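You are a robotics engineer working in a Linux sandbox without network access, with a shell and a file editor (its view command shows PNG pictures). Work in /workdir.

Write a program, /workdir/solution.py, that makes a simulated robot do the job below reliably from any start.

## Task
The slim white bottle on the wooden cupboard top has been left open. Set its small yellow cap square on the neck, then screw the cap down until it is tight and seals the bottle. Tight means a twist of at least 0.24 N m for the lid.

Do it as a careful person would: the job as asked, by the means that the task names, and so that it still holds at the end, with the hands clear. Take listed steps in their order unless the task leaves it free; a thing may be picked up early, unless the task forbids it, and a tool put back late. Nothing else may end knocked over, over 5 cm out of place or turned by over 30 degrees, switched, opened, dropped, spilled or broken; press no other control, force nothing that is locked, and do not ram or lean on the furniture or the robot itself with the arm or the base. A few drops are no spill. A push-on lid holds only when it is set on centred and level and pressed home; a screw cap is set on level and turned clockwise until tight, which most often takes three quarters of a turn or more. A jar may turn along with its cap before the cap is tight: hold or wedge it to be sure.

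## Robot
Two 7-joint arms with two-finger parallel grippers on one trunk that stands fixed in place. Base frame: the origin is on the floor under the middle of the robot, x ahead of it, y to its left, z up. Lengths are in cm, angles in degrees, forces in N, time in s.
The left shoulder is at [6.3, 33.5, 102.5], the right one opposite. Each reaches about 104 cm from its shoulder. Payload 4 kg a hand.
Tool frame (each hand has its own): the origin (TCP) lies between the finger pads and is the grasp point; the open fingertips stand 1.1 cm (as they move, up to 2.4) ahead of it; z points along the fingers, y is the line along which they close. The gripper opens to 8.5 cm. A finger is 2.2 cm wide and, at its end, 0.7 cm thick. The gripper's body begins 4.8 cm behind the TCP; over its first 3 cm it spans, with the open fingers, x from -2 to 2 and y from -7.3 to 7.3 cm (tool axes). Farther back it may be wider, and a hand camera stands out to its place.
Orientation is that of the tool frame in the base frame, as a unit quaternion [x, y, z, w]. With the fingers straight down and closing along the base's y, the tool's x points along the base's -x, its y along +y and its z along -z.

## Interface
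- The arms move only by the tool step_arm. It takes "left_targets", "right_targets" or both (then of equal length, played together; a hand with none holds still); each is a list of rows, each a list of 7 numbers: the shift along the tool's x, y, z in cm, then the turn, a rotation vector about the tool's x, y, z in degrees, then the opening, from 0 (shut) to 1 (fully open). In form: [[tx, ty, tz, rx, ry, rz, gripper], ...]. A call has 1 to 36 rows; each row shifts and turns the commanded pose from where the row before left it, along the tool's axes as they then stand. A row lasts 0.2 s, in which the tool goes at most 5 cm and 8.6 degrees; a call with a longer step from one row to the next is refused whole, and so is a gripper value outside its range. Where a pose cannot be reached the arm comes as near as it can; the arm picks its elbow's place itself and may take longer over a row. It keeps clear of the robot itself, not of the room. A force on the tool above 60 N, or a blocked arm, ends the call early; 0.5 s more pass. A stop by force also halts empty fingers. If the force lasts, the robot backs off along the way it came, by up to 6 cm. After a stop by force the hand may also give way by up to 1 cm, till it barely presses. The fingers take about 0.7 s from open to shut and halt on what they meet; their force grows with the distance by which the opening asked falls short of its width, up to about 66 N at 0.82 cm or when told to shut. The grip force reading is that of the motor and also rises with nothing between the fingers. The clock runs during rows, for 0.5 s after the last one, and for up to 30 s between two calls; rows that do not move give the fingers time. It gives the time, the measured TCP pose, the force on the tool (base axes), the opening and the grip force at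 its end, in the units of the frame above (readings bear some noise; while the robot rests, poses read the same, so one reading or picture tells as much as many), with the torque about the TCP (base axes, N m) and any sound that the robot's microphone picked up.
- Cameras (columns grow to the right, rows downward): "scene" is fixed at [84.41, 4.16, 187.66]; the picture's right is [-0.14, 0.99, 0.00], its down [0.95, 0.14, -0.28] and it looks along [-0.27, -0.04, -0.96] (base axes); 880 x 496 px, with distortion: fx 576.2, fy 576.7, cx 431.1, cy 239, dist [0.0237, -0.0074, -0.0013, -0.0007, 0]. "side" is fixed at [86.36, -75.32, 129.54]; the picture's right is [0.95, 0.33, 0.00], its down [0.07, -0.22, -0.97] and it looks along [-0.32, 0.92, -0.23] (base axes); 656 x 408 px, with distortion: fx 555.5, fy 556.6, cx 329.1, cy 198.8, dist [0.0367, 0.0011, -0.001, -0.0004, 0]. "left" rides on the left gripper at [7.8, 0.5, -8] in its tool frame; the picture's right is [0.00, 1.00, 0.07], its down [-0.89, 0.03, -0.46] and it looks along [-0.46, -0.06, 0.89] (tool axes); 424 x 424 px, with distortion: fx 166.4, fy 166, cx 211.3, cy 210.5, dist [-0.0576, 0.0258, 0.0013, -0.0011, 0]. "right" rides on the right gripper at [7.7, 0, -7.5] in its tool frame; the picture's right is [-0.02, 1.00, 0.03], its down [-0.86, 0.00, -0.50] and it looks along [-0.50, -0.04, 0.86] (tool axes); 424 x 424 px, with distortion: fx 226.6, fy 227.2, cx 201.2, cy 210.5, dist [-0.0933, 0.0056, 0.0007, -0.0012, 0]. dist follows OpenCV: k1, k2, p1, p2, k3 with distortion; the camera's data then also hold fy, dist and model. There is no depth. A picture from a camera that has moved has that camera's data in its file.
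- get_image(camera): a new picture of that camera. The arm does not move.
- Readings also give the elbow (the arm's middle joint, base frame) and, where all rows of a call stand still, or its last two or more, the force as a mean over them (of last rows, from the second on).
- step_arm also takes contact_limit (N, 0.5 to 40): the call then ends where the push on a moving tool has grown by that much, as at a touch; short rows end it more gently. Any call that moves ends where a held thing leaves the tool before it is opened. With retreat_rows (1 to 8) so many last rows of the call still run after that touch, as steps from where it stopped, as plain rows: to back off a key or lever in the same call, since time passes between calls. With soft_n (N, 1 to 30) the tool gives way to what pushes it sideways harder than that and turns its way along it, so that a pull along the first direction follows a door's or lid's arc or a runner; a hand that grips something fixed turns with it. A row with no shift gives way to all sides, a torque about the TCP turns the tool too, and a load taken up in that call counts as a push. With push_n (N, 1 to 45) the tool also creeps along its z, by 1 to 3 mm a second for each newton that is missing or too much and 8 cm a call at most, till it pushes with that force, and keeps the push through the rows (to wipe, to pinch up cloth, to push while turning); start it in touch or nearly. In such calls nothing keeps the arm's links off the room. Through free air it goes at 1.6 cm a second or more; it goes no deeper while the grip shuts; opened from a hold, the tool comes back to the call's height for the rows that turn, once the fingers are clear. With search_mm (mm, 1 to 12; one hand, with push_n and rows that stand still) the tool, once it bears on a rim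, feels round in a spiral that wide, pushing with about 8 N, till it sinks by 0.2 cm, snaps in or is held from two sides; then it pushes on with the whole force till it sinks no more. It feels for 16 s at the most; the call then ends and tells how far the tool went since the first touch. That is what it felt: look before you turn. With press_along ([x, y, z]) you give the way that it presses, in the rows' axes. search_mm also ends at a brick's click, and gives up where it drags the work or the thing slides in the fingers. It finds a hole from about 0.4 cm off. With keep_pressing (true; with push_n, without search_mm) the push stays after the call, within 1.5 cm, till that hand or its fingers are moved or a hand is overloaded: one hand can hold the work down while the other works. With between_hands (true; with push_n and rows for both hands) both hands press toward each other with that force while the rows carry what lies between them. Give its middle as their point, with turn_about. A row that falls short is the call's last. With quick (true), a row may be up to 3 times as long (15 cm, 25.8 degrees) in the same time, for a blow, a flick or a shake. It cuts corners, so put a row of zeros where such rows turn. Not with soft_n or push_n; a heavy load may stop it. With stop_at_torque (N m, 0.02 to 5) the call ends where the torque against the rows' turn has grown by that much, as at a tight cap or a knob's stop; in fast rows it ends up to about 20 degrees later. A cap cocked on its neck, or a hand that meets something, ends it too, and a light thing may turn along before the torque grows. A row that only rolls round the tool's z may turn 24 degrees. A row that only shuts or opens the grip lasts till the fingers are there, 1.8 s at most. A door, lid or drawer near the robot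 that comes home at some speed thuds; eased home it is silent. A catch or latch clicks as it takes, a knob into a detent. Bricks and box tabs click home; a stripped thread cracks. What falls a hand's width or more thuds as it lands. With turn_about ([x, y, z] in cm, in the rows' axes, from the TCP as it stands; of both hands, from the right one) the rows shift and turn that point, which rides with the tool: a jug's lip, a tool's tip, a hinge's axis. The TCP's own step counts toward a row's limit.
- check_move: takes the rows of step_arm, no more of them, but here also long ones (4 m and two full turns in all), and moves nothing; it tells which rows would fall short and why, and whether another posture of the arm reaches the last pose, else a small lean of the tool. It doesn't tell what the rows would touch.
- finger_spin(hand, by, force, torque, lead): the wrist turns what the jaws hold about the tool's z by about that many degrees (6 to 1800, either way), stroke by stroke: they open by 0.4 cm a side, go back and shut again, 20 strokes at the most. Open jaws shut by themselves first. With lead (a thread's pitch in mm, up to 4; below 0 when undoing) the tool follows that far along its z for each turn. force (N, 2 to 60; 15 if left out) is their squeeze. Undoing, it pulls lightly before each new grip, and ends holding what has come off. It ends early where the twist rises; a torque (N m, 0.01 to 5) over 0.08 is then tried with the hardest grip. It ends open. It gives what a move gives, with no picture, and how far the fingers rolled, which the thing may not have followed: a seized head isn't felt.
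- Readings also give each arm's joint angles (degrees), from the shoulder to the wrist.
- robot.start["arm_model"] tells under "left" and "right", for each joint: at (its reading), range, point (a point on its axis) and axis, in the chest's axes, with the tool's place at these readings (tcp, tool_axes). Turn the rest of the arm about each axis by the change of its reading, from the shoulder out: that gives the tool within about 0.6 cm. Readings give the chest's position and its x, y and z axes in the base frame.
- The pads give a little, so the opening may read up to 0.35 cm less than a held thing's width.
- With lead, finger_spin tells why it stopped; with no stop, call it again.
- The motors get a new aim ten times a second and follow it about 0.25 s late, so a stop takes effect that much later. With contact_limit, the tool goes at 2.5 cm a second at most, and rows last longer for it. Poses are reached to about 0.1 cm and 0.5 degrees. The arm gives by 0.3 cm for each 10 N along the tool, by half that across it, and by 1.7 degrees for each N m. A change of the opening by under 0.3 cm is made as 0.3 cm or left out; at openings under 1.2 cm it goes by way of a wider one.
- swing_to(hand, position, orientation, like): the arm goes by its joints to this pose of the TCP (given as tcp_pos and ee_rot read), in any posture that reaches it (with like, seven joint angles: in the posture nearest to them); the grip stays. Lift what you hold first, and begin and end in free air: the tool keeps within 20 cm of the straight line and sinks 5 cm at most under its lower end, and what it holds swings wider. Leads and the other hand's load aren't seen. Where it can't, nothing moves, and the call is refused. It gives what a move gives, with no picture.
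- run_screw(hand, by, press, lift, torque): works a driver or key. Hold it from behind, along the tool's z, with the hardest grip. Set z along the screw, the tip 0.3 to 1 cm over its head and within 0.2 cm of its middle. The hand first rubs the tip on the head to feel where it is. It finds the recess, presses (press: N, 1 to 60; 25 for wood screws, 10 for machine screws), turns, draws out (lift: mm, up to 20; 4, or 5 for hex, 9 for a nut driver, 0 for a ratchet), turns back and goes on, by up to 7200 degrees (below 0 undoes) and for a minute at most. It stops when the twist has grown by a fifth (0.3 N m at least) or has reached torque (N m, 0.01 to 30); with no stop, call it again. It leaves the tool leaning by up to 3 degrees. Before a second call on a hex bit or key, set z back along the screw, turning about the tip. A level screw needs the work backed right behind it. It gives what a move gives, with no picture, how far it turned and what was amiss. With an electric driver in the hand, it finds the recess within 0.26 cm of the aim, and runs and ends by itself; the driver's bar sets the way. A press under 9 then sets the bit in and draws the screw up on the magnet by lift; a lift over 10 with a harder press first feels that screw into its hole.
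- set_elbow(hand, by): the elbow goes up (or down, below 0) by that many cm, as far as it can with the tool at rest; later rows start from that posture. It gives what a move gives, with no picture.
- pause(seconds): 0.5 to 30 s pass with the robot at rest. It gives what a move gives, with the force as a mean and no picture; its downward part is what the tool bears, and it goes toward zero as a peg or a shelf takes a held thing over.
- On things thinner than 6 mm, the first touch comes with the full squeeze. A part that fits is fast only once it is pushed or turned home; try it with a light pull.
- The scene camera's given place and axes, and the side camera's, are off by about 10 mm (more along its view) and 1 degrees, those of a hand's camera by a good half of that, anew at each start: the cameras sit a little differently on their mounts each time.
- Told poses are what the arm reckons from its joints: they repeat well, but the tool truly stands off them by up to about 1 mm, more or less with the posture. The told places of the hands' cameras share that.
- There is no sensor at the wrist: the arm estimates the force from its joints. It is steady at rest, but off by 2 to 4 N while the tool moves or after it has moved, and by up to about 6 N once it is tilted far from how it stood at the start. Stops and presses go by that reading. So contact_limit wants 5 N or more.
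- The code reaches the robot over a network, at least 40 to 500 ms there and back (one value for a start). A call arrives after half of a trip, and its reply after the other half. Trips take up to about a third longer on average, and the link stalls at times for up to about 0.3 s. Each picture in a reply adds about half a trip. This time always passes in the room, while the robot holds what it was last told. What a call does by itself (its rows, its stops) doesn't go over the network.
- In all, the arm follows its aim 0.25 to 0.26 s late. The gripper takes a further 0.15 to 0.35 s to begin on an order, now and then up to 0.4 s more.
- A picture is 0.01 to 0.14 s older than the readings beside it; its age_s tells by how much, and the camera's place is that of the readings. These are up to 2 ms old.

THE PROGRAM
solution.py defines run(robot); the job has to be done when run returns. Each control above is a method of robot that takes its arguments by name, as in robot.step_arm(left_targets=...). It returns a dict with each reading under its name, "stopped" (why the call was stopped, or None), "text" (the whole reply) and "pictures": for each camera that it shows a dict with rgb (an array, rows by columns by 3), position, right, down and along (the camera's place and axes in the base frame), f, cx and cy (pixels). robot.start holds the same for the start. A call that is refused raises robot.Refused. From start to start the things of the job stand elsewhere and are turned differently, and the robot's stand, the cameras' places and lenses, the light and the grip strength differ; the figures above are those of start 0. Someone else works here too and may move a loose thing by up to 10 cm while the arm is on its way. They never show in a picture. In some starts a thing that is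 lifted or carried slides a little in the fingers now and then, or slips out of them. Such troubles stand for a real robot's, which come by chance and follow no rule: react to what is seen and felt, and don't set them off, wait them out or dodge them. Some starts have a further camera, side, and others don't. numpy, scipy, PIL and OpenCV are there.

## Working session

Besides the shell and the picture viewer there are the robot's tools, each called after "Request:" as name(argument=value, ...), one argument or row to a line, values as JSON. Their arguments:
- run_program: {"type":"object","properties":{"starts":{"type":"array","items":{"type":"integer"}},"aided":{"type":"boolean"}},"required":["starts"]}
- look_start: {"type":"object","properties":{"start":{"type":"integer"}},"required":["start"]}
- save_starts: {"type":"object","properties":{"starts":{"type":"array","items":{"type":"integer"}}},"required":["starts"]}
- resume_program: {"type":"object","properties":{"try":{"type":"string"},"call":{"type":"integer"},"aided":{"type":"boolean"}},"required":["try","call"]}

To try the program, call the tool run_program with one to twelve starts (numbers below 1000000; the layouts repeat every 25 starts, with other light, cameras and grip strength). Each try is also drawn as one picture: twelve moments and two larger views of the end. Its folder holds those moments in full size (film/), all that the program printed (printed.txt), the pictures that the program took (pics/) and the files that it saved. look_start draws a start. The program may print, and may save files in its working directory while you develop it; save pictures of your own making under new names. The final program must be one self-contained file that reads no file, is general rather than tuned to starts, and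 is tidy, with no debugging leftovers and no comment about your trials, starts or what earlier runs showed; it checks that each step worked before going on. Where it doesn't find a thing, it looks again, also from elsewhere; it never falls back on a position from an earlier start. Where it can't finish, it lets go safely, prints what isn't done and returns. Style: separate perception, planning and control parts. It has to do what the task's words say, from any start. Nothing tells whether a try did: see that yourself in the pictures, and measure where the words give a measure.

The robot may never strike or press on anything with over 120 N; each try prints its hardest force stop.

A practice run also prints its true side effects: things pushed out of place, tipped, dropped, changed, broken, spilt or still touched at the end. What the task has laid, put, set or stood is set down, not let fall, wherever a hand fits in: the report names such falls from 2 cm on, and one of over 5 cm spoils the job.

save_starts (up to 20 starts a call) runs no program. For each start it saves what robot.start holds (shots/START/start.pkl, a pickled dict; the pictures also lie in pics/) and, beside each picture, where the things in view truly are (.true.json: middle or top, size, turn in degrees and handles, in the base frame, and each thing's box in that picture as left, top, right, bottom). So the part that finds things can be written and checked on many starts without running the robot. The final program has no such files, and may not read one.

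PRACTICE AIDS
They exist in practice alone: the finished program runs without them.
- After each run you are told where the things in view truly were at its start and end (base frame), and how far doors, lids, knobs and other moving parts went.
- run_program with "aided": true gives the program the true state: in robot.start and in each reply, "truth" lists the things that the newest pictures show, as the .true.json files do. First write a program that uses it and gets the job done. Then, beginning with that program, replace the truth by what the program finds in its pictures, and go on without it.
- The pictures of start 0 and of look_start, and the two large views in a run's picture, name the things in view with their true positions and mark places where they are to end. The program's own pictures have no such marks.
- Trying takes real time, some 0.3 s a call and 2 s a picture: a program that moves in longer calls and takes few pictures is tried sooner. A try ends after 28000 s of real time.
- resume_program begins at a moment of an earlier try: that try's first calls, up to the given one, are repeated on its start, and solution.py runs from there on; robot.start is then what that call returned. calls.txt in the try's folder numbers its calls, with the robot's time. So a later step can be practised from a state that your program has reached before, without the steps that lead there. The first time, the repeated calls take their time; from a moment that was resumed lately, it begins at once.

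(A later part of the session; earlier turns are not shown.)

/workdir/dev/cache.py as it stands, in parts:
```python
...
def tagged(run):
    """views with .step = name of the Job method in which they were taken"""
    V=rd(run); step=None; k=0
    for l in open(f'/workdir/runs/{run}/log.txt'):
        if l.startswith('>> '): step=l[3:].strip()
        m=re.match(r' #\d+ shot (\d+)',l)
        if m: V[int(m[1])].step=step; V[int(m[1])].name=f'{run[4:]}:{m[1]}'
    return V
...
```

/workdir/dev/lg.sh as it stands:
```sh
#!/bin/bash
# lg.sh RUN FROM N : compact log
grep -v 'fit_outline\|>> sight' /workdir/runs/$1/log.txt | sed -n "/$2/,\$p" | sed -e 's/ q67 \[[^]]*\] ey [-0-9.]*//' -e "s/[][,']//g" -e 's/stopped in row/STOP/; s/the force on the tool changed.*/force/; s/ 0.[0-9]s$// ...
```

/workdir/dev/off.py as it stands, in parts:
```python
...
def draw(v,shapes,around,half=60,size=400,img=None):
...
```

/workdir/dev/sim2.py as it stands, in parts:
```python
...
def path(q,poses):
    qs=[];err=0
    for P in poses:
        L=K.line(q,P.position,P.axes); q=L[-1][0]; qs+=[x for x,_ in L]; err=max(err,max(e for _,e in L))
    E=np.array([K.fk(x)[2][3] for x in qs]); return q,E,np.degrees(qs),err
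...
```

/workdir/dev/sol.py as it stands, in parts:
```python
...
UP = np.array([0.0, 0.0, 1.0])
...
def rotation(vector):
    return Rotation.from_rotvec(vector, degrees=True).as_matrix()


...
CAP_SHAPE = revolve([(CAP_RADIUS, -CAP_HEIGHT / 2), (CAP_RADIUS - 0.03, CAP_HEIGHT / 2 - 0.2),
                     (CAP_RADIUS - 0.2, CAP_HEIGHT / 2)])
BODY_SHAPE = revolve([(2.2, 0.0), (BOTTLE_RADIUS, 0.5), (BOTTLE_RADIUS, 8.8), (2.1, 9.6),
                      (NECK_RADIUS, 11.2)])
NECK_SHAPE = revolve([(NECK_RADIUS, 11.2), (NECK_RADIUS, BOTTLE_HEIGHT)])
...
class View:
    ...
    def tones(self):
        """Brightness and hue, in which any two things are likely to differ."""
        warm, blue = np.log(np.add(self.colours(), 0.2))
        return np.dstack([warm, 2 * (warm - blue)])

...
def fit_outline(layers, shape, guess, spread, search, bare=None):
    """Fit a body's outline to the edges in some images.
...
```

Request:
run_program(
  starts=[33,35,41,42,43,44,45,47,48,49,50,51],
)

```text
start 33: the program ran to its end; ended at 172 s after 96 calls; force stops 0; side effects: none; picture: runs/029_start33/film.png
truly, at the start (base frame, cm): micellar water bottle middle [76.2, -17.6, 98.4], turned -46.0 degrees; teaspoon middle [58.2, -34.1, 92.5], turned 176.0 degrees; lid middle [66.1, -19.1, 92.7], turned 83.0 degrees
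truly, at the end (base frame, cm): micellar water bottle middle [76.4, -17.6, 98.4], turned -53.0 degrees; scent diffuser mist key middle [81.1, 24.6, 95.5], slid to -0.0 (shut 0.0, open 0.2); lid middle [87.3, 4.9, 99.2], turned -119.0 degrees; scent diffuser lid middle [89.6, 26.8, 104.6], turned to -0.0 degrees (shut 0.0, open 80.0); lid middle [89.7, 10.4, 99.2], turned -125.0 degrees; oil dropper bottle middle [87.3, 4.9, 95.8], turned -119.0 degrees; oil dropper bottle middle [89.7, 10.4, 95.8], turned -125.0 degrees; scent diffuser middle [87.8, 27.0, 97.0], turned -95.0 degrees; lid middle [76.4, -17.6, 104.5], turned 174.0 degrees; teaspoon middle [58.2, -34.1, 92.5], turned 176.0 degrees; scent diffuser plug middle [107.5, 16.2, 103.3], turned -95.0 degrees
truly, parts that move: scent diffuser mist key slides from 0 (shut) to 2 (open) mm: -0 at the start, -0 to -0 on the way, -0 at the end; scent diffuser lid turns from 0 (shut) to 80 (open) degrees: -0 at the start, -0 to -0 on the way, -0 at the end
Trying again: swing_to was refused: it found no way there; nothing moved
The cap is tight: 0.59 N m after 273 degrees.
Done: the bottle stands closed in its place.

start 35: the program ran to its end; ended at 208 s after 106 calls; force stops 0; side effects: none; picture: runs/029_start35/film.png
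truly, at the start (base frame, cm): micellar water bottle middle [77.8, 10.6, 97.4], turned -45.0 degrees; teaspoon middle [56.9, -28.3, 91.4], turned -162.0 degrees; lid middle [71.1, -1.5, 91.6], turned 41.0 degrees; mug middle [67.2, -40.6, 95.5], turned -151.0 degrees
truly, at the end (base frame, cm): micellar water bottle middle [75.5, 11.9, 97.4], turned -47.0 degrees; lid middle [75.5, 11.9, 103.5], turned 133.0 degrees; lid middle [87.2, 19.2, 98.2], turned -139.0 degrees; lid middle [88.1, 12.5, 98.2], turned -117.0 degrees; oil dropper bottle middle [87.2, 19.2, 94.7], turned -139.0 degrees; oil dropper bottle middle [88.1, 12.5, 94.7], turned -117.0 degrees; scent diffuser mist key middle [84.3, 33.0, 94.4], slid to -0.0 (shut 0.0, open 0.2); scent diffuser lid middle [92.6, 35.5, 103.5], turned to -0.0 degrees (shut 0.0, open 80.0); teaspoon middle [56.9, -28.3, 91.4], turned -162.0 degrees; scent diffuser middle [90.9, 35.6, 95.9], turned -94.0 degrees
truly, parts that move: scent diffuser mist key slides from 0 (shut) to 2 (open) mm: -0 at the start, -0 to -0 on the way, -0 at the end; scent diffuser lid turns from 0 (shut) to 80 (open) degrees: -0 at the start, -0 to -0 on the way, -0 at the end; kettle lid turns from 0 (shut) to 82 (open) degrees: -0 at the start, -0 to -0 on the way, -0 at the end
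The cap is tight: 0.47 N m after 273 degrees.
Not done: the closed bottle is not known to stand in its place (the capped bottle is not seen where it was put).

start 41: the program ran to its end; ended at 208 s after 101 calls; force stops 0; side effects: none; picture: runs/029_start41/film.png
truly, at the start (base frame, cm): micellar water bottle middle [78.2, 10.4, 97.2], turned 29.0 degrees; mug middle [62.0, -34.8, 95.3], turned -146.0 degrees; teaspoon middle [67.8, -22.3, 91.3], turned -165.0 degrees
truly, at the end (base frame, cm): micellar water bottle middle [78.1, 10.3, 97.2], turned 36.0 degrees; lid middle [78.1, 10.3, 103.3], turned -139.0 degrees; lid middle [93.5, 12.9, 98.0], turned -49.0 degrees; lid middle [93.8, 19.5, 98.0], turned -103.0 degrees; scent diffuser mist key middle [77.5, 38.5, 94.3], slid to -0.0 (shut 0.0, open 0.2); oil dropper bottle middle [93.5, 12.9, 94.6], turned -49.0 degrees; scent diffuser lid middle [85.4, 42.2, 103.4], turned to -0.0 degrees (shut 0.0, open 80.0); oil dropper bottle middle [93.8, 19.5, 94.6], turned -103.0 degrees; teaspoon middle [67.8, -22.3, 91.3], turned -165.0 degrees; scent diffuser middle [83.6, 42.1, 95.8], turned -85.0 degrees; mug middle [62.0, -34.8, 95.3], turned -146.0 degrees
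truly, parts that move: scent diffuser mist key slides from 0 (shut) to 2 (open) mm: -0 at the start, -0 to -0 on the way, -0 at the end; scent diffuser lid turns from 0 (shut) to 80 (open) degrees: -0 at the start, -0 to -0 on the way, -0 at the end; kettle lid turns from 0 (shut) to 82 (open) degrees: -0 at the start, -0 to -0 on the way, -0 at the end; kettle switch turns from 0 (shut) to 14 (open) degrees: 0 at the start, 0 to 0 on the way, 0 at the end
The cap is tight: 0.51 N m after 274 degrees.
Done: the bottle stands closed in its place.

start 42: the program ran to its end; ended at 187 s after 94 calls; force stops 0; side effects: none; picture: runs/029_start42/film.png
truly, at the start (base frame, cm): micellar water bottle middle [81.1, 9.2, 97.6], turned -48.0 degrees; teaspoon middle [57.8, -28.1, 91.7], turned 133.0 degrees; lid middle [63.9, -5.0, 91.9], turned 102.0 degrees; mug middle [54.2, -39.4, 95.7], turned -63.0 degrees
truly, at the end (base frame, cm): micellar water bottle middle [81.1, 9.3, 97.6], turned -48.0 degrees; lid middle [81.1, 9.3, 103.7], turned -162.0 degrees; scent diffuser mist key middle [77.7, 34.0, 94.7], slid to -0.0 (shut 0.0, open 0.2); scent diffuser lid middle [85.9, 37.0, 103.8], turned to -0.0 degrees (shut 0.0, open 80.0); scent diffuser middle [84.1, 37.0, 96.2], turned -90.0 degrees; teaspoon middle [57.8, -28.1, 91.7], turned 133.0 degrees; lid middle [100.8, 14.0, 98.4], turned -65.0 degrees; mug middle [54.2, -39.4, 95.7], turned -63.0 degrees; lid middle [102.1, 19.5, 98.4], turned -80.0 degrees; oil dropper bottle middle [100.8, 14.0, 95.0], turned -65.0 degrees; camomile box middle [96.7, 18.7, 146.0], turned -93.0 degrees; scent diffuser plug middle [104.6, 28.0, 102.5], turned -90.0 degrees; mint tea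 box middle [97.0, 6.9, 146.0], turned -95.0 degrees; oil dropper bottle middle [102.1, 19.5, 95.0], turned -80.0 degrees
truly, parts that move: scent diffuser mist key slides from 0 (shut) to 2 (open) mm: -0 at the start, -0 to -0 on the way, -0 at the end; scent diffuser lid turns from 0 (shut) to 80 (open) degrees: -0 at the start, -0 to -0 on the way, -0 at the end; kettle lid turns from 0 (shut) to 82 (open) degrees: -0 at the start, -0 to -0 on the way, -0 at the end
The cap is tight: 0.51 N m after 274 degrees.
Done: the bottle stands closed in its place.

start 43: the program ran to its end; ended at 198 s after 125 calls; force stops 0; side effects: none; picture: runs/029_start43/film.png
truly, at the start (base frame, cm): micellar water bottle middle [54.3, 6.1, 97.6], turned 16.0 degrees; teaspoon middle [65.7, -29.7, 91.7], turned 176.0 degrees; mug middle [63.5, -39.6, 95.7], turned -102.0 degrees
truly, at the end (base frame, cm): micellar water bottle middle [54.2, 6.0, 97.6], turned 19.0 degrees; lid middle [54.2, 6.0, 103.7], turned -178.0 degrees; lid middle [89.6, 9.3, 98.4], turned -87.0 degrees; lid middle [90.0, 14.9, 98.4], turned -80.0 degrees; scent diffuser mist key middle [81.7, 28.6, 94.7], slid to -0.0 (shut 0.0, open 0.2); scent diffuser lid middle [90.0, 31.3, 103.8], turned to -0.0 degrees (shut 0.0, open 80.0); oil dropper bottle middle [89.6, 9.3, 95.0], turned -87.0 degrees; oil dropper bottle middle [90.0, 14.9, 95.0], turned -80.0 degrees; scent diffuser middle [88.3, 31.4, 96.2], turned -92.0 degrees; teaspoon middle [65.7, -29.7, 91.7], turned 176.0 degrees; mug middle [63.5, -39.6, 95.7], turned -102.0 degrees
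truly, parts that move: scent diffuser mist key slides from 0 (shut) to 2 (open) mm: -0 at the start, -0 to -0 on the way, -0 at the end; scent diffuser lid turns from 0 (shut) to 80 (open) degrees: -0 at the start, -0 to -0 on the way, -0 at the end
Trying again: the bottle was not found
The cap is tight: 0.64 N m after 274 degrees.
Done: the bottle stands closed in its place.

start 44: the program ran to its end; ended at 197 s after 103 calls; force stops 0; side effects: none; picture: runs/029_start44/film.png
truly, at the start (base frame, cm): micellar water bottle middle [63.5, 8.9, 98.5], turned -19.0 degrees
truly, at the end (base frame, cm): micellar water bottle middle [63.5, 8.9, 98.5], turned -21.0 degrees; lid middle [63.5, 8.9, 104.6], turned -159.0 degrees; lid middle [87.5, 24.0, 99.3], turned -42.0 degrees; lid middle [86.1, 29.3, 99.3], turned -45.0 degrees; oil dropper bottle middle [87.5, 24.0, 95.8], turned -42.0 degrees; oil dropper bottle middle [86.1, 29.3, 95.8], turned -45.0 degrees; scent diffuser mist key middle [79.4, 42.2, 95.5], slid to -0.0 (shut 0.0, open 0.2); scent diffuser lid middle [87.2, 46.2, 104.6], turned to -0.0 degrees (shut 0.0, open 80.0); teaspoon middle [73.1, -20.4, 92.5], turned -157.0 degrees; scent diffuser middle [85.4, 45.9, 97.0], turned -83.0 degrees; mug middle [76.2, -29.1, 96.6], turned -129.0 degrees
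truly, parts that move: scent diffuser mist key slides from 0 (shut) to 2 (open) mm: -0 at the start, -0 to -0 on the way, -0 at the end; scent diffuser lid turns from 0 (shut) to 80 (open) degrees: -0 at the start, -0 to -0 on the way, -0 at the end
The cap is tight: 0.53 N m after 272 degrees.
Done: the bottle stands closed in its place.

start 45: the program ran to its end; ended at 192 s after 115 calls; force stops 0; side effects: none; picture: runs/029_start45/film.png
truly, at the start (base frame, cm): micellar water bottle middle [59.5, 5.4, 98.1], turned -90.0 degrees; teaspoon middle [58.8, -27.3, 92.2], turned -176.0 degrees; mug middle [64.4, -37.1, 96.2], turned -89.0 degrees; lid middle [69.2, 4.6, 92.4], turned 148.0 degrees
truly, at the end (base frame, cm): micellar water bottle middle [60.4, 4.6, 98.1], turned -91.0 degrees; lid middle [60.4, 4.6, 104.2], turned -139.0 degrees; lid middle [89.0, 21.4, 98.9], turned -116.0 degrees; lid middle [86.9, 26.4, 98.9], turned -90.0 degrees; oil dropper bottle middle [89.0, 21.4, 95.5], turned -116.0 degrees; oil dropper bottle middle [86.9, 26.4, 95.5], turned -90.0 degrees; scent diffuser mist key middle [75.9, 39.7, 95.2], slid to -0.0 (shut 0.0, open 0.2); scent diffuser lid middle [83.8, 43.4, 104.3], turned to -0.0 degrees (shut 0.0, open 80.0); teaspoon middle [58.8, -27.3, 92.2], turned -176.0 degrees; scent diffuser middle [82.1, 43.2, 96.7], turned -85.0 degrees; mug middle [64.4, -37.1, 96.2], turned -89.0 degrees; mint tea box middle [97.4, 14.3, 146.5], turned -90.0 degrees
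truly, parts that move: scent diffuser mist key slides from 0 (shut) to 2 (open) mm: -0 at the start, -0 to -0 on the way, -0 at the end; scent diffuser lid turns from 0 (shut) to 80 (open) degrees: -0 at the start, -0 to -0 on the way, -0 at the end; kettle lid turns from 0 (shut) to 82 (open) degrees: -0 at the start, -0 to -0 on the way, -0 at the end
The cap is tight: 0.53 N m after 273 degrees.
Done: the bottle stands closed in its place.

start 47: the program ran to its end; ended at 198 s after 93 calls; force stops 0; side effects: none; picture: runs/029_start47/film.png
truly, at the start (base frame, cm): micellar water bottle middle [68.0, 2.8, 97.2], turned 152.0 degrees; teaspoon middle [55.6, -33.3, 91.2], turned -160.0 degrees; mug middle [51.4, -45.6, 95.3], turned -143.0 degrees; lid middle [67.1, -7.0, 91.4], turned 32.0 degrees
truly, at the end (base frame, cm): micellar water bottle middle [67.8, 3.0, 97.2], turned 151.0 degrees; lid middle [67.8, 3.0, 103.3], turned 134.0 degrees; lid middle [80.1, 13.7, 98.0], turned -64.0 degrees; lid middle [79.3, 7.3, 98.0], turned -111.0 degrees; oil dropper bottle middle [80.1, 13.7, 94.5], turned -64.0 degrees; oil dropper bottle middle [79.3, 7.3, 94.5], turned -111.0 degrees; scent diffuser mist key middle [81.1, 27.1, 94.2], slid to -0.0 (shut 0.0, open 0.2); scent diffuser lid middle [89.5, 29.5, 103.3], turned to -0.0 degrees (shut 0.0, open 80.0); scent diffuser middle [87.8, 29.6, 95.7], turned -94.0 degrees; teaspoon middle [55.6, -33.3, 91.2], turned -160.0 degrees
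truly, parts that move: scent diffuser mist key slides from 0 (shut) to 2 (open) mm: -0 at the start, -0 to -0 on the way, -0 at the end; scent diffuser lid turns from 0 (shut) to 80 (open) degrees: -0 at the start, -0 to -0 on the way, -0 at the end; kettle lid turns from 0 (shut) to 82 (open) degrees: -0 at the start, -0 to -0 on the way, -0 at the end
The cap is tight: 0.92 N m after 275 degrees.
Done: the bottle stands closed in its place.

start 48: the program ran to its end; ended at 181 s after 92 calls; force stops 0; side effects: none; picture: runs/029_start48/film.png
truly, at the start (base frame, cm): micellar water bottle middle [88.6, 8.2, 97.6], turned -89.0 degrees; teaspoon middle [58.6, -25.2, 91.6], turned 150.0 degrees; mug middle [55.4, -36.5, 95.7], turned -120.0 degrees
truly, at the end (base frame, cm): micellar water bottle middle [88.1, 8.5, 97.6], turned -100.0 degrees; lid middle [88.1, 8.5, 103.7], turned -158.0 degrees; scent diffuser mist key middle [83.9, 34.4, 94.6], slid to -0.0 (shut 0.0, open 0.2); scent diffuser lid middle [92.2, 36.9, 103.7], turned to -0.0 degrees (shut 0.0, open 80.0); teaspoon middle [58.6, -25.2, 91.6], turned 150.0 degrees; mug middle [55.4, -36.5, 95.7], turned -120.0 degrees; scent diffuser middle [90.5, 37.0, 96.1], turned -93.0 degrees
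truly, parts that move: scent diffuser mist key slides from 0 (shut) to 2 (open) mm: -0 at the start, -0 to -0 on the way, -0 at the end; scent diffuser lid turns from 0 (shut) to 80 (open) degrees: -0 at the start, -0 to -0 on the way, -0 at the end
The cap is tight: 0.47 N m after 272 degrees.
Done: the bottle stands closed in its place.

start 49: the program ran to its end; ended at 201 s after 106 calls; force stops 0; side effects: none; picture: runs/029_start49/film.png
truly, at the start (base frame, cm): micellar water bottle middle [63.4, 2.3, 97.9], turned 6.0 degrees; teaspoon middle [60.5, -22.7, 91.9], turned 153.0 degrees; mug middle [61.4, -33.4, 96.0], turned -81.0 degrees; lid middle [75.8, 21.2, 98.7], turned -93.0 degrees
truly, at the end (base frame, cm): micellar water bottle middle [63.5, 2.2, 97.9], turned -3.0 degrees; lid middle [63.5, 2.2, 104.0], turned 155.0 degrees; lid middle [75.8, 21.2, 98.7], turned -93.0 degrees; lid middle [75.7, 27.2, 98.7], turned -78.0 degrees; oil dropper bottle middle [75.8, 21.2, 95.2], turned -93.0 degrees; oil dropper bottle middle [75.7, 27.2, 95.2], turned -78.0 degrees; scent diffuser mist key middle [77.4, 40.0, 94.9], slid to -0.0 (shut 0.0, open 0.2); teaspoon middle [60.5, -22.7, 91.9], turned 153.0 degrees; scent diffuser lid middle [85.3, 43.9, 104.0], turned to -0.0 degrees (shut 0.0, open 80.0); mug middle [61.4, -33.4, 96.0], turned -81.0 degrees; scent diffuser middle [83.5, 43.7, 96.4], turned -84.0 degrees
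truly, parts that move: scent diffuser mist key slides from 0 (shut) to 2 (open) mm: -0 at the start, -0 to -0 on the way, -0 at the end; scent diffuser lid turns from 0 (shut) to 80 (open) degrees: -0 at the start, -0 to -0 on the way, -0 at the end
The cap is tight: 0.53 N m after 275 degrees.
Done: the bottle stands closed in its place.

start 50: the program ran to its end; ended at 186 s after 96 calls; force stops 0; side effects: none; picture: runs/029_start50/film.png
truly, at the start (base frame, cm): micellar water bottle middle [87.6, -4.3, 97.8], turned -103.0 degrees; teaspoon middle [65.6, -31.9, 91.8], turned 155.0 degrees; mug middle [65.2, -46.8, 95.9], turned -147.0 degrees; lid middle [75.5, -13.3, 92.0], turned 133.0 degrees
truly, at the end (base frame, cm): micellar water bottle middle [87.6, -4.3, 97.8], turned -107.0 degrees; scent diffuser mist key middle [82.5, 28.4, 94.8], slid to -0.0 (shut 0.0, open 0.2); lid middle [87.6, -4.3, 103.9], turned -125.0 degrees; scent diffuser lid middle [90.6, 31.5, 103.9], turned to -0.0 degrees (shut 0.0, open 80.0); lid middle [95.9, 4.4, 98.6], turned -135.0 degrees; lid middle [97.3, 10.2, 98.6], turned -130.0 degrees; scent diffuser middle [88.9, 31.5, 96.3], turned -89.0 degrees; oil dropper bottle middle [95.9, 4.4, 95.1], turned -135.0 degrees; oil dropper bottle middle [97.3, 10.2, 95.1], turned -130.0 degrees; teaspoon middle [65.6, -31.9, 91.8], turned 155.0 degrees
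truly, parts that move: scent diffuser mist key slides from 0 (shut) to 2 (open) mm: -0 at the start, -0 to -0 on the way, -0 at the end; scent diffuser lid turns from 0 (shut) to 80 (open) degrees: -0 at the start, -0 to -0 on the way, -0 at the end
The cap is tight: 0.64 N m after 274 degrees.
Done: the bottle stands closed in its place.

start 51: the program ran to its end; ended at 219 s after 105 calls; force stops 0; side effects: none; picture: runs/029_start51/film.png
truly, at the start (base frame, cm): micellar water bottle middle [60.0, 2.9, 97.8], turned 114.0 degrees; air conditioner control warmer key middle [11.9, 52.9, 128.1], slid to -0.0 (shut 0.0, open 0.2); air conditioner control cooler key middle [8.4, 52.6, 128.1], slid to -0.0 (shut 0.0, open 0.2)
truly, at the end (base frame, cm): micellar water bottle middle [60.0, 2.9, 97.8], turned 115.0 degrees; lid middle [60.0, 2.9, 103.9], turned 137.0 degrees; lid middle [86.5, 16.7, 98.6], turned -57.0 degrees; lid middle [87.3, 23.2, 98.6], turned -123.0 degrees; oil dropper bottle middle [86.5, 16.7, 95.1], turned -57.0 degrees; oil dropper bottle middle [87.3, 23.2, 95.1], turned -123.0 degrees; scent diffuser mist key middle [81.6, 35.8, 94.8], slid to -0.0 (shut 0.0, open 0.2); scent diffuser lid middle [89.5, 39.4, 103.9], turned to -0.0 degrees (shut 0.0, open 80.0); scent diffuser middle [87.8, 39.3, 96.3], turned -86.0 degrees; teaspoon middle [69.5, -26.4, 91.8], turned 162.0 degrees
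truly, parts that move: air conditioner control warmer key slides from 0 (shut) to 2 (open) mm: -0 at the start, -0 to -0 on the way, -0 at the end; air conditioner control cooler key slides from 0 (shut) to 2 (open) mm: -0 at the start, -0 to -0 on the way, -0 at the end; scent diffuser mist key slides from 0 (shut) to 2 (open) mm: -0 at the start, -0 to -0 on the way, -0 at the end; scent diffuser lid turns from 0 (shut) to 80 (open) degrees: -0 at the start, -0 to -0 on the way, -0 at the end
The cap is tight: 0.98 N m after 275 degrees.
Done: the bottle stands closed in its place.
```

```bash
cd /workdir; grep -H measure_bottle_tilt runs/029*/log.txt | sed 's/runs.//; s/.log.txt:  = measure_bottle_tilt//' | awk '{printf "%s %s; ", $1,$2}'; echo; dev/lg.sh 029_start35 'grip_bottle' 45; dev/lg.sh 029_start35 'return_bottle' 40;  dev/lg.sh 029_start45 'return_bottle' 22
```

```text
029_start33 1.40; 029_start33 0.00; 029_start35 0.89; 029_start35 0.20; 029_start35 14.42; 029_start41 1.55; 029_start41 1.63; 029_start41 2.69; 029_start42 -1.10; 029_start42 0.00; 029_start43 2.23; 029_start43 0.07; 029_start44 1.17; 029_start44 0.83; 029_start44 0.00; 029_start45 1.05; 029_start45 2.30; 029_start45 3.37; 029_start45 -11.50; 029_start47 1.91; 029_start47 3.35; 029_start48 1.41; 029_start48 5.20; 029_start49 2.01; 029_start49 2.05; 029_start49 0.00; 029_start50 -0.64; 029_start50 4.32; 029_start51 2.73; 029_start51 2.07; 029_start51 4.83; 

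>> grip_bottle
 #21 L 36.7 77.79 10.64 98.24 F -4.2 1.5 0.8 w 8.53 0.1
>> squeeze_bottle
 #22 L 38.5 77.78 10.63 98.21 F -4.4 1.0 0.6 w 4.52 24.1
>> close_bottle
>> clear_right_hand
 #23 R 40.2 54.95 -32.01 126.03 F 0.0 -1.4 -1.5 w 5.24 0.1
>> reach
 #24 R 43.0 49.89 -11.97 128.04 F 0.2 -2.0 -1.2 w 5.24 0.0
>> fetch_cap
>> seek_cap
>> scan_for_cap
 #25 R 44.2 49.98 -12.04 127.94 F 0.4 -1.5 -0.5 w 5.24 0.1
 #26 shot 11 right
  = spot_cap 71.2  -1.8  91.81
  = scan_for_cap True
>> make_room
  = plan_stand 77.   11.   90.71
 #27 R 45.9 49.98 -12.04 127.94 F 0.4 -1.5 -0.5 w 5.24 0.0
>> carry_bottle
 #28 L 47.7 77.75 10.62 99.47 F -1.2 0.7 0.1 w 4.52 23.9
  = plan_route (77.   11.   90.71)
 #29 L 49.0 77.02 10.97 99.52 F -2.5 2.5 -0.5 w 4.52 24.0
 #30 shot 12 left
  = measure_bottle_tilt 0.89
 #31 L 52.6 76.98 11.02 98.21 F -2.2 2.4 3.2 w 4.52 24.2
>> regrip_bottle
 #32 L 54.4 76.97 11.05 98.06 F -3.8 4.0 -0.9 w 8.53 0.1
 #33 shot 13 left
  = fit_bottle 77.03 10.98 90.73
>> grip_bottle
 #34 L 56.1 77.09 10.89 98.17 F -2.4 3.9 0.3 w 8.53 0.1
 #35 L 57.2 76.99 11.03 98.26 F -2.1 3.8 -2.9 w 8.53 0.0
>> squeeze_bottle
 #36 L 59.0 76.98 11.04 98.27 F -2.6 3.8 -2.9 w 4.52 24.3
>> examine_cap
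  = plan_pinch Pose(70.88 -1.86 93.6  hd 11 lean 20)
>> reach
 #37 R 62.2 65.46 -3.01 108.59 F -0.7 0.4 -0.6 w 5.24 0.0
 #38 shot 14 right
 #39 R 64.5 65.36 -2.86 108.66 F 0.3 -0.8 -0.2 w 5.24 0.0
 #40 shot 15 right
 #41 R 67.2 65.44 -2.99 108.65 F 0.3 0.7 -1.2 w 5.24 0.0
 #42 shot 16 right

>> return_bottle
>> carry_bottle
 #93 L 178.7 62.94 -7.12 99.51 F -3.7 2.4 -3.8 w 4.44 36.1
  = plan_route (77.8  10.61 90.74)
 #94 L 188.9 77.69 10.65 99.51 F -1.3 3.2 -1.1 w 4.44 34.9
 #95 shot 26 left
  = measure_bottle_tilt 14.42
 #96 L 191.3 77.74 10.62 99.52 F -2.6 1.0 -3.6 w 4.44 35.7
 #97 L 194.3 77.74 10.61 98.37 F -2.8 1.8 0.2 w 4.44 34.6 STOP 11  force
>> withdraw
 #98 L 195.9 77.72 10.61 98.39 F -3.5 2.2 0.0 w 8.53 0.0
 #99 L 197.8 74.37 12.8 98.71 F -2.0 0.3 0.0 w 8.53 0.0
 #100 L 200.0 71.79 14.32 103.28 F -1.0 2.8 0.9 w 8.53 0.1
 #101 L 202.6 70.97 14.96 110.24 F -2.9 2.8 -1.6 w 8.53 0.0
 #102 L 204.3 63.93 13.93 117.01 F -3.0 3.0 0.9 w 8.53 0.0
>> check_result
 #103 shot 27 left
 #104 shot 28 right
  = shows_cap_on False
  = shows_cap_on False
  ! check_result Failure(the capped bottle is not seen where it was put)
  ! run Failure(the capped bottle is not seen where it was put)
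>> left_undone
  = left_undone the closed bottle is not known to stand in its place
>> let_go
>> withdraw
 #105 L 206.3 63.99 13.95 117.0 F -2.6 3.1 -0.3 w 8.53 0.1
 #106 L 207.4 64.05 14.07 116.99 F -3.1 2.6 -0.7 w 8.53 0.0

>> return_bottle
>> carry_bottle
 #104 L 173.8 59.98 -2.0 100.25 F 6.2 0.9 -2.1 w 4.44 29.0
  = plan_route (59.53  5.51 91.51)
 #105 L 177.6 59.56 5.5 100.32 F 6.1 0.5 -2.4 w 4.44 29.4
 #106 shot 28 left
  = measure_bottle_tilt -11.50
 #107 L 179.2 59.56 5.51 100.32 F 5.4 0.4 -3.0 w 4.44 29.5
 #108 L 182.2 59.54 5.53 99.12 F 5.7 0.3 0.1 w 4.44 29.2 STOP 11  force
>> withdraw
 #109 L 183.8 59.54 5.53 99.12 F 5.3 0.5 0.0 w 8.47 0.1
 #110 L 185.5 56.79 8.5 99.55 F 5.8 -0.5 1.0 w 8.47 0.0
 #111 L 187.5 54.8 10.75 104.0 F 5.0 1.3 -0.4 w 8.47 0.0
 #112 L 189.9 54.12 11.43 111.0 F 5.3 2.5 -1.4 w 8.47 0.1
 #113 L 191.4 63.99 14.03 116.98 F 4.5 0.2 -1.0 w 8.47 0.1
>> check_result
 #114 shot 29 left
 #115 shot 30 right
  = shows_cap_on False
  = shows_cap_on True
```

```bash
cd /workdir; dev/lg.sh 029_start43 'take_bottle' 60; cat dev/cache.py dev/off.py dev/t13.py
```

```text
>> take_bottle
>> seek_bottle
 #7 shot 4 left
 #8 R 15.6 49.99 -12.0 127.97 F -0.1 -0.5 0.4 w 8.53 0.0
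 #9 shot 5 right
 #10 R 18.0 54.98 -32.02 126.12 F 0.8 0.9 0.2 w 8.53 0.1
 #11 shot 6 right
  = find_bottle None
 #12 R 21.4 59.97 -7.94 121.98 F 0.2 0.0 0.3 w 8.53 0.1
 #13 shot 7 right
  = find_bottle None
  ! seek_bottle Setback(the bottle was not found)
  ! take_bottle Setback(the bottle was not found)
>> take_bottle
>> seek_bottle
 #14 shot 8 left
 #15 R 24.2 49.99 -12.05 128.1 F 0.2 0.8 0.0 w 8.53 0.1
 #16 shot 9 right
 #17 R 26.6 54.98 -32.02 125.99 F 0.3 0.1 -0.4 w 8.53 0.1
 #18 shot 10 right
  = fit_bottle 54.51  6.   90.75
  = find_bottle 54.51  6.   90.75
 #19 R 28.6 54.97 -31.98 126.01 F 0.2 0.2 -0.5 w 8.53 0.2
  = find_front_edge 50.    0.03
  = find_right_end -25.82  -0.04
  = plan_hold_heading -55.37
 #20 L 30.8 49.95 12.6 110.34 F 3.6 4.0 8.1 w 8.53 0.1
 #21 shot 11 left
  = fit_bottle 54.56  5.79 90.73
 #22 L 34.9 50.56 11.5 103.14 F 3.4 2.9 9.3 w 8.53 0.1
 #23 shot 12 left
  = fit_bottle 54.41  5.83 90.81
 #24 L 38.1 52.2 9.13 98.83 F 3.3 3.3 9.0 w 8.53 0.0
 #25 shot 13 left
  = fit_bottle 54.31  5.92 90.88
 #26 L 40.8 54.27 5.88 98.42 F 2.9 3.7 7.9 w 8.53 0.1
 #27 shot 14 left
  = fit_bottle 54.22  6.04 90.91
>> grip_bottle
 #28 L 42.1 54.2 6.07 98.44 F 3.0 3.6 8.6 w 8.53 0.0
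>> squeeze_bottle
 #29 L 44.5 54.19 6.07 98.39 F 3.0 3.1 8.8 w 4.47 32.5
>> close_bottle
>> clear_right_hand
 #30 R 46.1 54.97 -31.98 126.02 F 0.6 1.0 0.4 w 5.25 0.1
>> reach
 #31 R 48.7 49.94 -11.98 127.91 F 0.1 0.1 -0.1 w 5.25 0.1
>> fetch_cap
>> seek_cap
>> scan_for_cap
 #32 R 49.8 50.04 -12.03 128.02 F -0.2 0.8 0.4 w 5.25 0.0
 #33 shot 15 right
  = spot_cap  77.6  -11.4   92.01
  = scan_for_cap True
>> make_room
  = plan_stand 60.   -2.   90.91
 #34 R 51.0 50.03 -12.04 128.02 F -0.2 0.8 0.3 w 5.25 0.1
>> carry_bottle
 #35 L 53.3 54.21 6.13 99.75 F 3.0 4.4 11.1 w 4.44 34.3
import re,os,pickle,glob,sys
from off import *
def tagged(run):
    """views with .step = name of the Job method in which they were taken"""
    V=rd(run); step=None; k=0
    for l in open(f'/workdir/runs/{run}/log.txt'):
        if l.startswith('>> '): step=l[3:].strip()
        m=re.match(r' #\d+ shot (\d+)',l)
        if m: V[int(m[1])].step=step; V[int(m[1])].name=f'{run[4:]}:{m[1]}'
    return V
RUNS=sorted(os.path.basename(r) for r in glob.glob('/workdir/runs/01[345]_*'))
import off
_f=off.find_mount_error
def _cached(vs,o):
    key='/tmp/mount_%d.pk'%int(np.asarray(vs[0].picture['rgb'],np.int64).sum())
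    if not os.path.exists(key): pickle.dump(_f(vs,o),open(key,'wb'))
    return pickle.load(open(key,'rb'))
off.find_mount_error=_cached
import pickle,sys,glob,sol; from sol import *; from common import grid
np.set_printoptions(precision=2,suppress=True,linewidth=200)
class Fake:
    def __init__(s,d): s.d=d
    def get_image(s,camera): return s.d
def rd(run):
    if '/' not in run: run=sorted(glob.glob(f'/workdir/runs/{run}*'))[0]
    S=pickle.load(open(f'{run}/shots.pkl','rb')); out=[]
    mounts={}
    for h in('left','right'):
        vs=[Hand(Fake(d),d,h).tool_view() for _,c,d in S[:4] if c==h]
        mounts[h]=find_mount_error(vs,8.53)
    for tag,c,d in S:
        if c not in mounts: out.append(None); continue
        H=Hand(Fake(d),d,c); H.mount_turn,H.mount_shift=mounts[c]
        v=H.placed(H.tool_view(),H.pose); v.d=d; v.side=c; v.pose=H.pose; v.tag=tag; v.foot=v.cap=None
        for t in d.get('truth',[]):
            if t['name'][:3]=='mic': v.foot=np.array(t['centre'])-[0,0,6.65]; v.bt=t
            if t['name']=='lid' and max(t.get('size',[0]))>2.6: v.cap=np.array(t['centre']); v.ct=t
        out.append(v)
    return out
def draw(v,shapes,around,half=60,size=400,img=None):
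    im=(np.asarray(v.picture['rgb'])[...,::-1] if img is None else cv2.cvtColor(np.clip(img*255,0,255).astype(np.uint8),cv2.COLOR_GRAY2BGR))
    c=v.project(around); k=size/(2*half)
    M=np.array([[k,0,size/2-k*c[0]],[0,k,size/2-k*c[1]]])
    im=cv2.warpAffine(np.ascontiguousarray(im),M,(size,size),flags=cv2.INTER_CUBIC)
    for P,col in shapes:
        px=(v.project(P)-c)*k+size/2
        cv2.polylines(im,[cv2.convexHull((px*16).astype(np.int32))],True,col,1,cv2.LINE_AA,4)
    return im
from cache import *
import time,copy
for r in sorted(sum((glob.glob(f'/workdir/runs/{a}*') for a in sys.argv[1:]),[])):
    r=os.path.basename(r)
    if 'measure_mouth' not in open(f'/workdir/runs/{r}/log.txt').read(): continue
    v=[v for v in tagged(r) if v.step=='sight_neck' and v.side=='left'][0]; p=v.pose; out=[]; t=time.time()
    for a,dz in ((0,0),(8,0),(-8,.5),(18,.6),(-22,0)):
        w=copy.copy(v); R=rotation(a*p.axes[:,1]); w.axes=R@v.axes; w.position=p.position+R@(v.position-p.position)-dz*UP
        out.append(measure_bottle_tilt(w,p.position-7.5*UP,p.position,p.axes[:,1]))
    print(r,np.round(out),'%.1fs'%((time.time()-t)/5))
```

```bash
cd /workdir/dev; cat > /tmp/v.py <<'EOF'
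from cache import *
ims=[]
for r,idx in (('029_start35',(12,17,26)),('029_start45',(12,17,28))):
    V=tagged(r); print([(i,v.step) for i,v in enumerate(V) if v.step=='carry_bottle'])
    idx=[i for i,v in enumerate(V) if v.step=='carry_bottle']
    for i in (idx[0],idx[-2],idx[-1]):
        v=V[i]; p=v.pose; foot=p.position-7.5*UP; pivot=p.position; hinge=p.axes[:,1]
        shape=lambda q:[(part + foot - pivot) @ rotation(q[3] * hinge).T + pivot + q[:3] for part in (BODY_SHAPE, NECK_SHAPE)]
        fits=[fit_outline([(v,v.tones())], shape, [0, 0, 0, t], [0.3, 0.3, 0.5, 10], [0.5, 0.5, 1.0]) for t in (0,-15,15)]
        print(r,i,fits)
        f=max(fits,key=lambda f:f[1])[0]
        ims.append(draw(v,[(P,(0,0,255)) for P in shape(f)]+[(P,(0,255,0)) for P in shape(np.zeros(4))],pivot,half=150,size=420))
cv2.imwrite('/workdir/pics/tilt.png',np.vstack([np.hstack(ims[:3]),np.hstack(ims[3:])]))
EOF
PYTHONPATH=. python3 /tmp/v.py; ls ../runs/029_start35/film
```

```text
00_0s.png
01_20s.png
02_40s.png
03_53s.png
04_64s.png
05_83s.png
06_103s.png
07_123s.png
08_138s.png
09_157s.png
10_189s.png
11_208s.pngTraceback (most recent call last):
  File "/tmp/v.py", line 1, in <module>
    from cache import *
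  File "/workdir/dev/cache.py", line 2, in <module>
    from off import *
  File "/workdir/dev/off.py", line 1, in <module>
    import pickle,sys,glob,sol; from sol import *; from common import grid
    ^^^^^^^^^^^^^^^^^^^^^^^^^^
  File "/workdir/dev/sol.py", line 12, in <module>
    import cv2
ModuleNotFoundError: No module named 'cv2'
```

View /workdir/pics/tilt.png

```text
The path /workdir/pics/tilt.png does not exist. Please provide a valid path.
```

```bash
cd /workdir/dev; echo $PYTHONPATH; cp /tmp/v.py v.py; python3 v.py
```

```text
[(12, 'carry_bottle'), (20, 'carry_bottle'), (26, 'carry_bottle')]
029_start35 12 [(array([-0.08,  0.  ,  0.11,  0.93]), np.float64(0.81)), (array([-0.07,  0.  ,  0.1 ,  0.88]), np.float64(0.81)), (array([ 0.55, -0.4 ,  0.19, 12.1 ]), np.float64(0.5346534653465347))]
029_start35 20 [(array([-0.02, -0.  ,  0.05,  0.2 ]), np.float64(0.8144329896907216)), (array([-0.01, -0.01,  0.04,  0.11]), np.float64(0.8144329896907216)), (array([ 0.27, -0.39,  0.08,  7.59]), np.float64(0.5))]
029_start35 26 [(array([-0.16,  0.35,  0.93, -0.49]), np.float64(0.37)), (array([  0.05,   0.19,   0.69, -14.85]), np.float64(0.38372093023255816)), (array([-0.22,  0.12,  1.44, 14.83]), np.float64(0.5151515151515151))]
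[(12, 'carry_bottle'), (17, 'carry_bottle'), (22, 'carry_bottle'), (28, 'carry_bottle')]
029_start45 12 [(array([ 0.07, -0.01,  0.1 ,  1.05]), np.float64(0.8375)), (array([ 0.08, -0.02,  0.09,  0.96]), np.float64(0.8354430379746836)), (array([ 0.14, -0.08,  0.11,  2.86]), np.float64(0.7682926829268293))]
029_start45 22 [(array([-0.01,  0.09, -0.76,  3.56]), np.float64(0.7837837837837838)), (array([ 0.01,  0.08, -0.78,  3.37]), np.float64(0.7972972972972973)), (array([-0.01,  0.1 , -0.75,  3.73]), np.float64(0.7733333333333333))]
029_start45 28 [(array([0.03, 0.13, 1.22, 3.8 ]), np.float64(0.4827586206896552)), (array([  0.39,   0.41,   0.21, -11.5 ]), np.float64(0.6190476190476191)), (array([-0.3 ,  0.15,  0.71, 11.71]), np.float64(0.3375))]
```

View /workdir/pics/tilt.png

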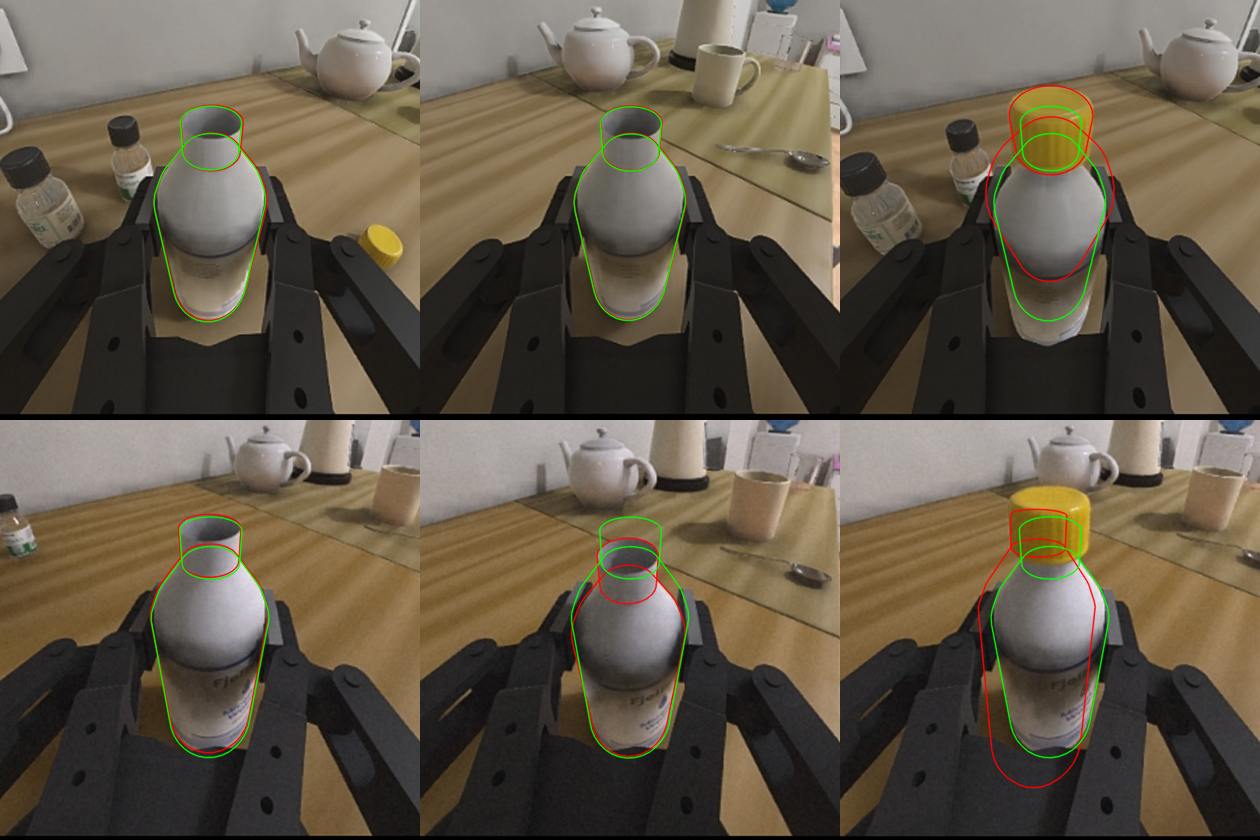

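```bash
cd /workdir/dev; cat > v.py <<'EOF'
from cache import *
ims=[]
for r in sorted(glob.glob('/workdir/runs/029*')):
    r=os.path.basename(r)
    V=tagged(r)
    idx=[i for i,v in enumerate(V) if v.step=='carry_bottle']
    for i in idx:
        capped=i==idx[-1]
        v=V[i]; p=v.pose; foot=p.position-7.5*UP; pivot=p.position; hinge=p.axes[:,1]
        parts=(BODY_SHAPE, CAP_SHAPE+12.75*UP if capped else NECK_SHAPE)
        shape=lambda q:[(part + foot - pivot) @ rotation(q[3] * hinge).T + pivot + q[:3] for part in parts]
        fits=[fit_outline([(v,v.tones())], shape, [0, 0, -0.2, t], [0.3, 0.3, 0.7, 10], [0.4, 0.4, 1.0]) for t in (0,-12,12)]
        print(r[4:],i,'C' if capped else ' ',*[f'{f[0]} {f[1]:.2f}' for f in fits])
        f=max(fits,key=lambda f:f[1])[0]
        if capped: ims.append(draw(v,[(P,(0,0,255)) for P in shape(f)],pivot,half=130,size=320))
cv2.imwrite('/workdir/pics/tilt.png',np.vstack([np.hstack(ims[k:k+4]) for k in (0,4,8)]))
EOF
python3 v.py
```

```text
start33 12   [-0.    0.08 -0.12  1.21] 0.79 [-0.01  0.08 -0.11  1.22] 0.79 [-0.01  0.09 -0.11  1.28] 0.79
start33 24 C [ 0.14 -0.14 -0.13 -0.54] 0.72 [ 0.05 -0.03 -0.13 -2.93] 0.57 [ 0.21 -0.17 -0.16 -0.7 ] 0.74
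start35 12   [-0.08  0.    0.11  0.92] 0.81 [-0.07  0.    0.1   0.88] 0.81 [ 0.55 -0.4   0.19 12.08] 0.53
start35 20   [-0.02 -0.01  0.05  0.16] 0.81 [-0.01 -0.01  0.04  0.11] 0.81 [ 0.07 -0.11  0.03  2.01] 0.64
start35 26 C [-0.43  0.26 -0.35 -5.57] 0.79 [-0.43  0.26 -0.35 -5.6 ] 0.79 [ 0.65 -0.42 -0.26 10.64] 0.45
start41 12   [-0.05  0.01  0.    1.59] 0.81 [-0.04  0.01  0.    1.57] 0.81 [-0.04  0.01  0.    1.59] 0.79
start41 20   [-0.01  0.02  0.08  1.63] 0.84 [-0.01  0.02  0.08  1.57] 0.82 [-0.    0.02  0.08  1.71] 0.84
start41 26 C [-0.15  0.04 -1.17  0.22] 0.80 [-0.12  0.02 -1.22 -1.89] 0.58 [-0.15  0.05 -1.17  0.32] 0.75
start42 12   [ 0.06 -0.03  0.   -1.32] 0.79 [-0.09  0.14  0.05 -3.76] 0.68 [ 0.16 -0.13  0.02  1.86] 0.69
start42 24 C [ 0.12 -0.05 -0.13 -2.43] 0.80 [ 0.12 -0.05 -0.13 -2.45] 0.80 [ 0.24 -0.12 -0.13 -0.54] 0.75
start43 16   [-0.2   0.18 -1.27  2.13] 0.79 [-0.1   0.04 -0.22 -0.42] 0.38 [ 0.08 -0.19 -1.17  9.54] 0.47
start43 30 C [-0.01 -0.13 -0.14  0.49] 0.84 [-0.01 -0.13 -0.14  0.47] 0.83 [-0.01 -0.14 -0.14  0.5 ] 0.85
start44 12   [-0.04  0.   -0.01  1.18] 0.82 [-0.03  0.   -0.02  1.14] 0.82 [ 0.37 -0.32 -0.01  8.72] 0.49
start44 20   [-0.07 -0.01  0.05  0.82] 0.79 [-0.07 -0.01  0.04  0.8 ] 0.79 [-0.08 -0.01  0.05  0.86] 0.79
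start44 26 C [ 0.01 -0.06  0.01 -0.1 ] 0.82 [ 0.08 -0.18 -0.76 -3.61] 0.38 [ 0.2  -0.17  0.06  9.51] 0.34
start45 12   [ 0.07 -0.02  0.1   1.04] 0.84 [ 0.08 -0.02  0.09  0.97] 0.84 [ 0.06 -0.01  0.11  1.11] 0.84
start45 17   [ 0.12 -0.03  0.17  2.29] 0.84 [ 0.12 -0.03  0.17  2.25] 0.84 [ 0.11 -0.03  0.17  2.36] 0.84
start45 22   [ 0.03  0.06 -0.8   3.34] 0.80 [ 0.03  0.06 -0.81  3.24] 0.80 [ 0.02  0.07 -0.79  3.46] 0.80
start45 28 C [ 0.31 -0.18 -0.13 -1.58] 0.84 [ 0.31 -0.18 -0.13 -1.62] 0.84 [ 0.3  -0.18 -0.13 -1.41] 0.86
start47 12   [-0.11  0.11 -0.19  1.86] 0.85 [-0.1   0.1  -0.2   1.75] 0.86 [-0.12  0.11 -0.19  1.9 ] 0.84
start47 24 C [ 0.03 -0.08 -0.11 -2.63] 0.81 [ -0.06   0.29  -0.86 -16.34] 0.42 [ 0.33 -0.31 -0.04  7.32] 0.46
start48 12   [-0.07  0.02 -0.04  1.31] 0.76 [-0.07  0.02 -0.04  1.29] 0.76 [ 0.03 -0.1   0.03  4.96] 0.57
start48 24 C [ 0.11 -0.07 -1.43 -2.92] 0.74 [ 0.11 -0.07 -1.43 -2.98] 0.73 [ 0.45 -0.29 -1.23  6.99] 0.37
start49 12   [-0.04 -0.04 -0.03  1.99] 0.81 [-0.04 -0.04 -0.03  1.94] 0.81 [-0.05 -0.03 -0.03  2.06] 0.81
start49 20   [ 0.01 -0.07 -0.04  1.63] 0.70 [ 0.01 -0.07 -0.05  1.44] 0.65 [-0.02 -0.03 -0.02  2.04] 0.72
start49 26 C [ 0.11 -0.26 -0.86  0.15] 0.73 [ 0.11 -0.26 -0.86  0.11] 0.75 [ 0.11 -0.25 -0.86  0.11] 0.74
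start50 12   [-0.22  0.13  0.08 -0.65] 0.84 [-0.22  0.13  0.07 -0.66] 0.84 [-0.08 -0.06  0.09  3.85] 0.71
start50 24 C [ 0.13 -0.1  -0.06 -2.18] 0.85 [ 0.12 -0.1  -0.06 -2.22] 0.85 [ 0.28 -0.2  -0.07 -0.09] 0.66
start51 12   [-0.   -0.1   0.01  0.05] 0.63 [-0.01 -0.09  0.   -0.27] 0.63 [ 0.02 -0.12  0.01  0.55] 0.61
start51 20   [ 0.08 -0.16  0.06  0.84] 0.65 [ 0.08 -0.15  0.05  0.41] 0.68 [ 0.07 -0.15  0.07  1.25] 0.70
start51 26 C [ 0.01 -0.14 -0.1  -1.06] 0.77 [ 0.02 -0.14 -0.11 -1.15] 0.77 [ 0.03 -0.15 -0.11 -0.88] 0.75
```

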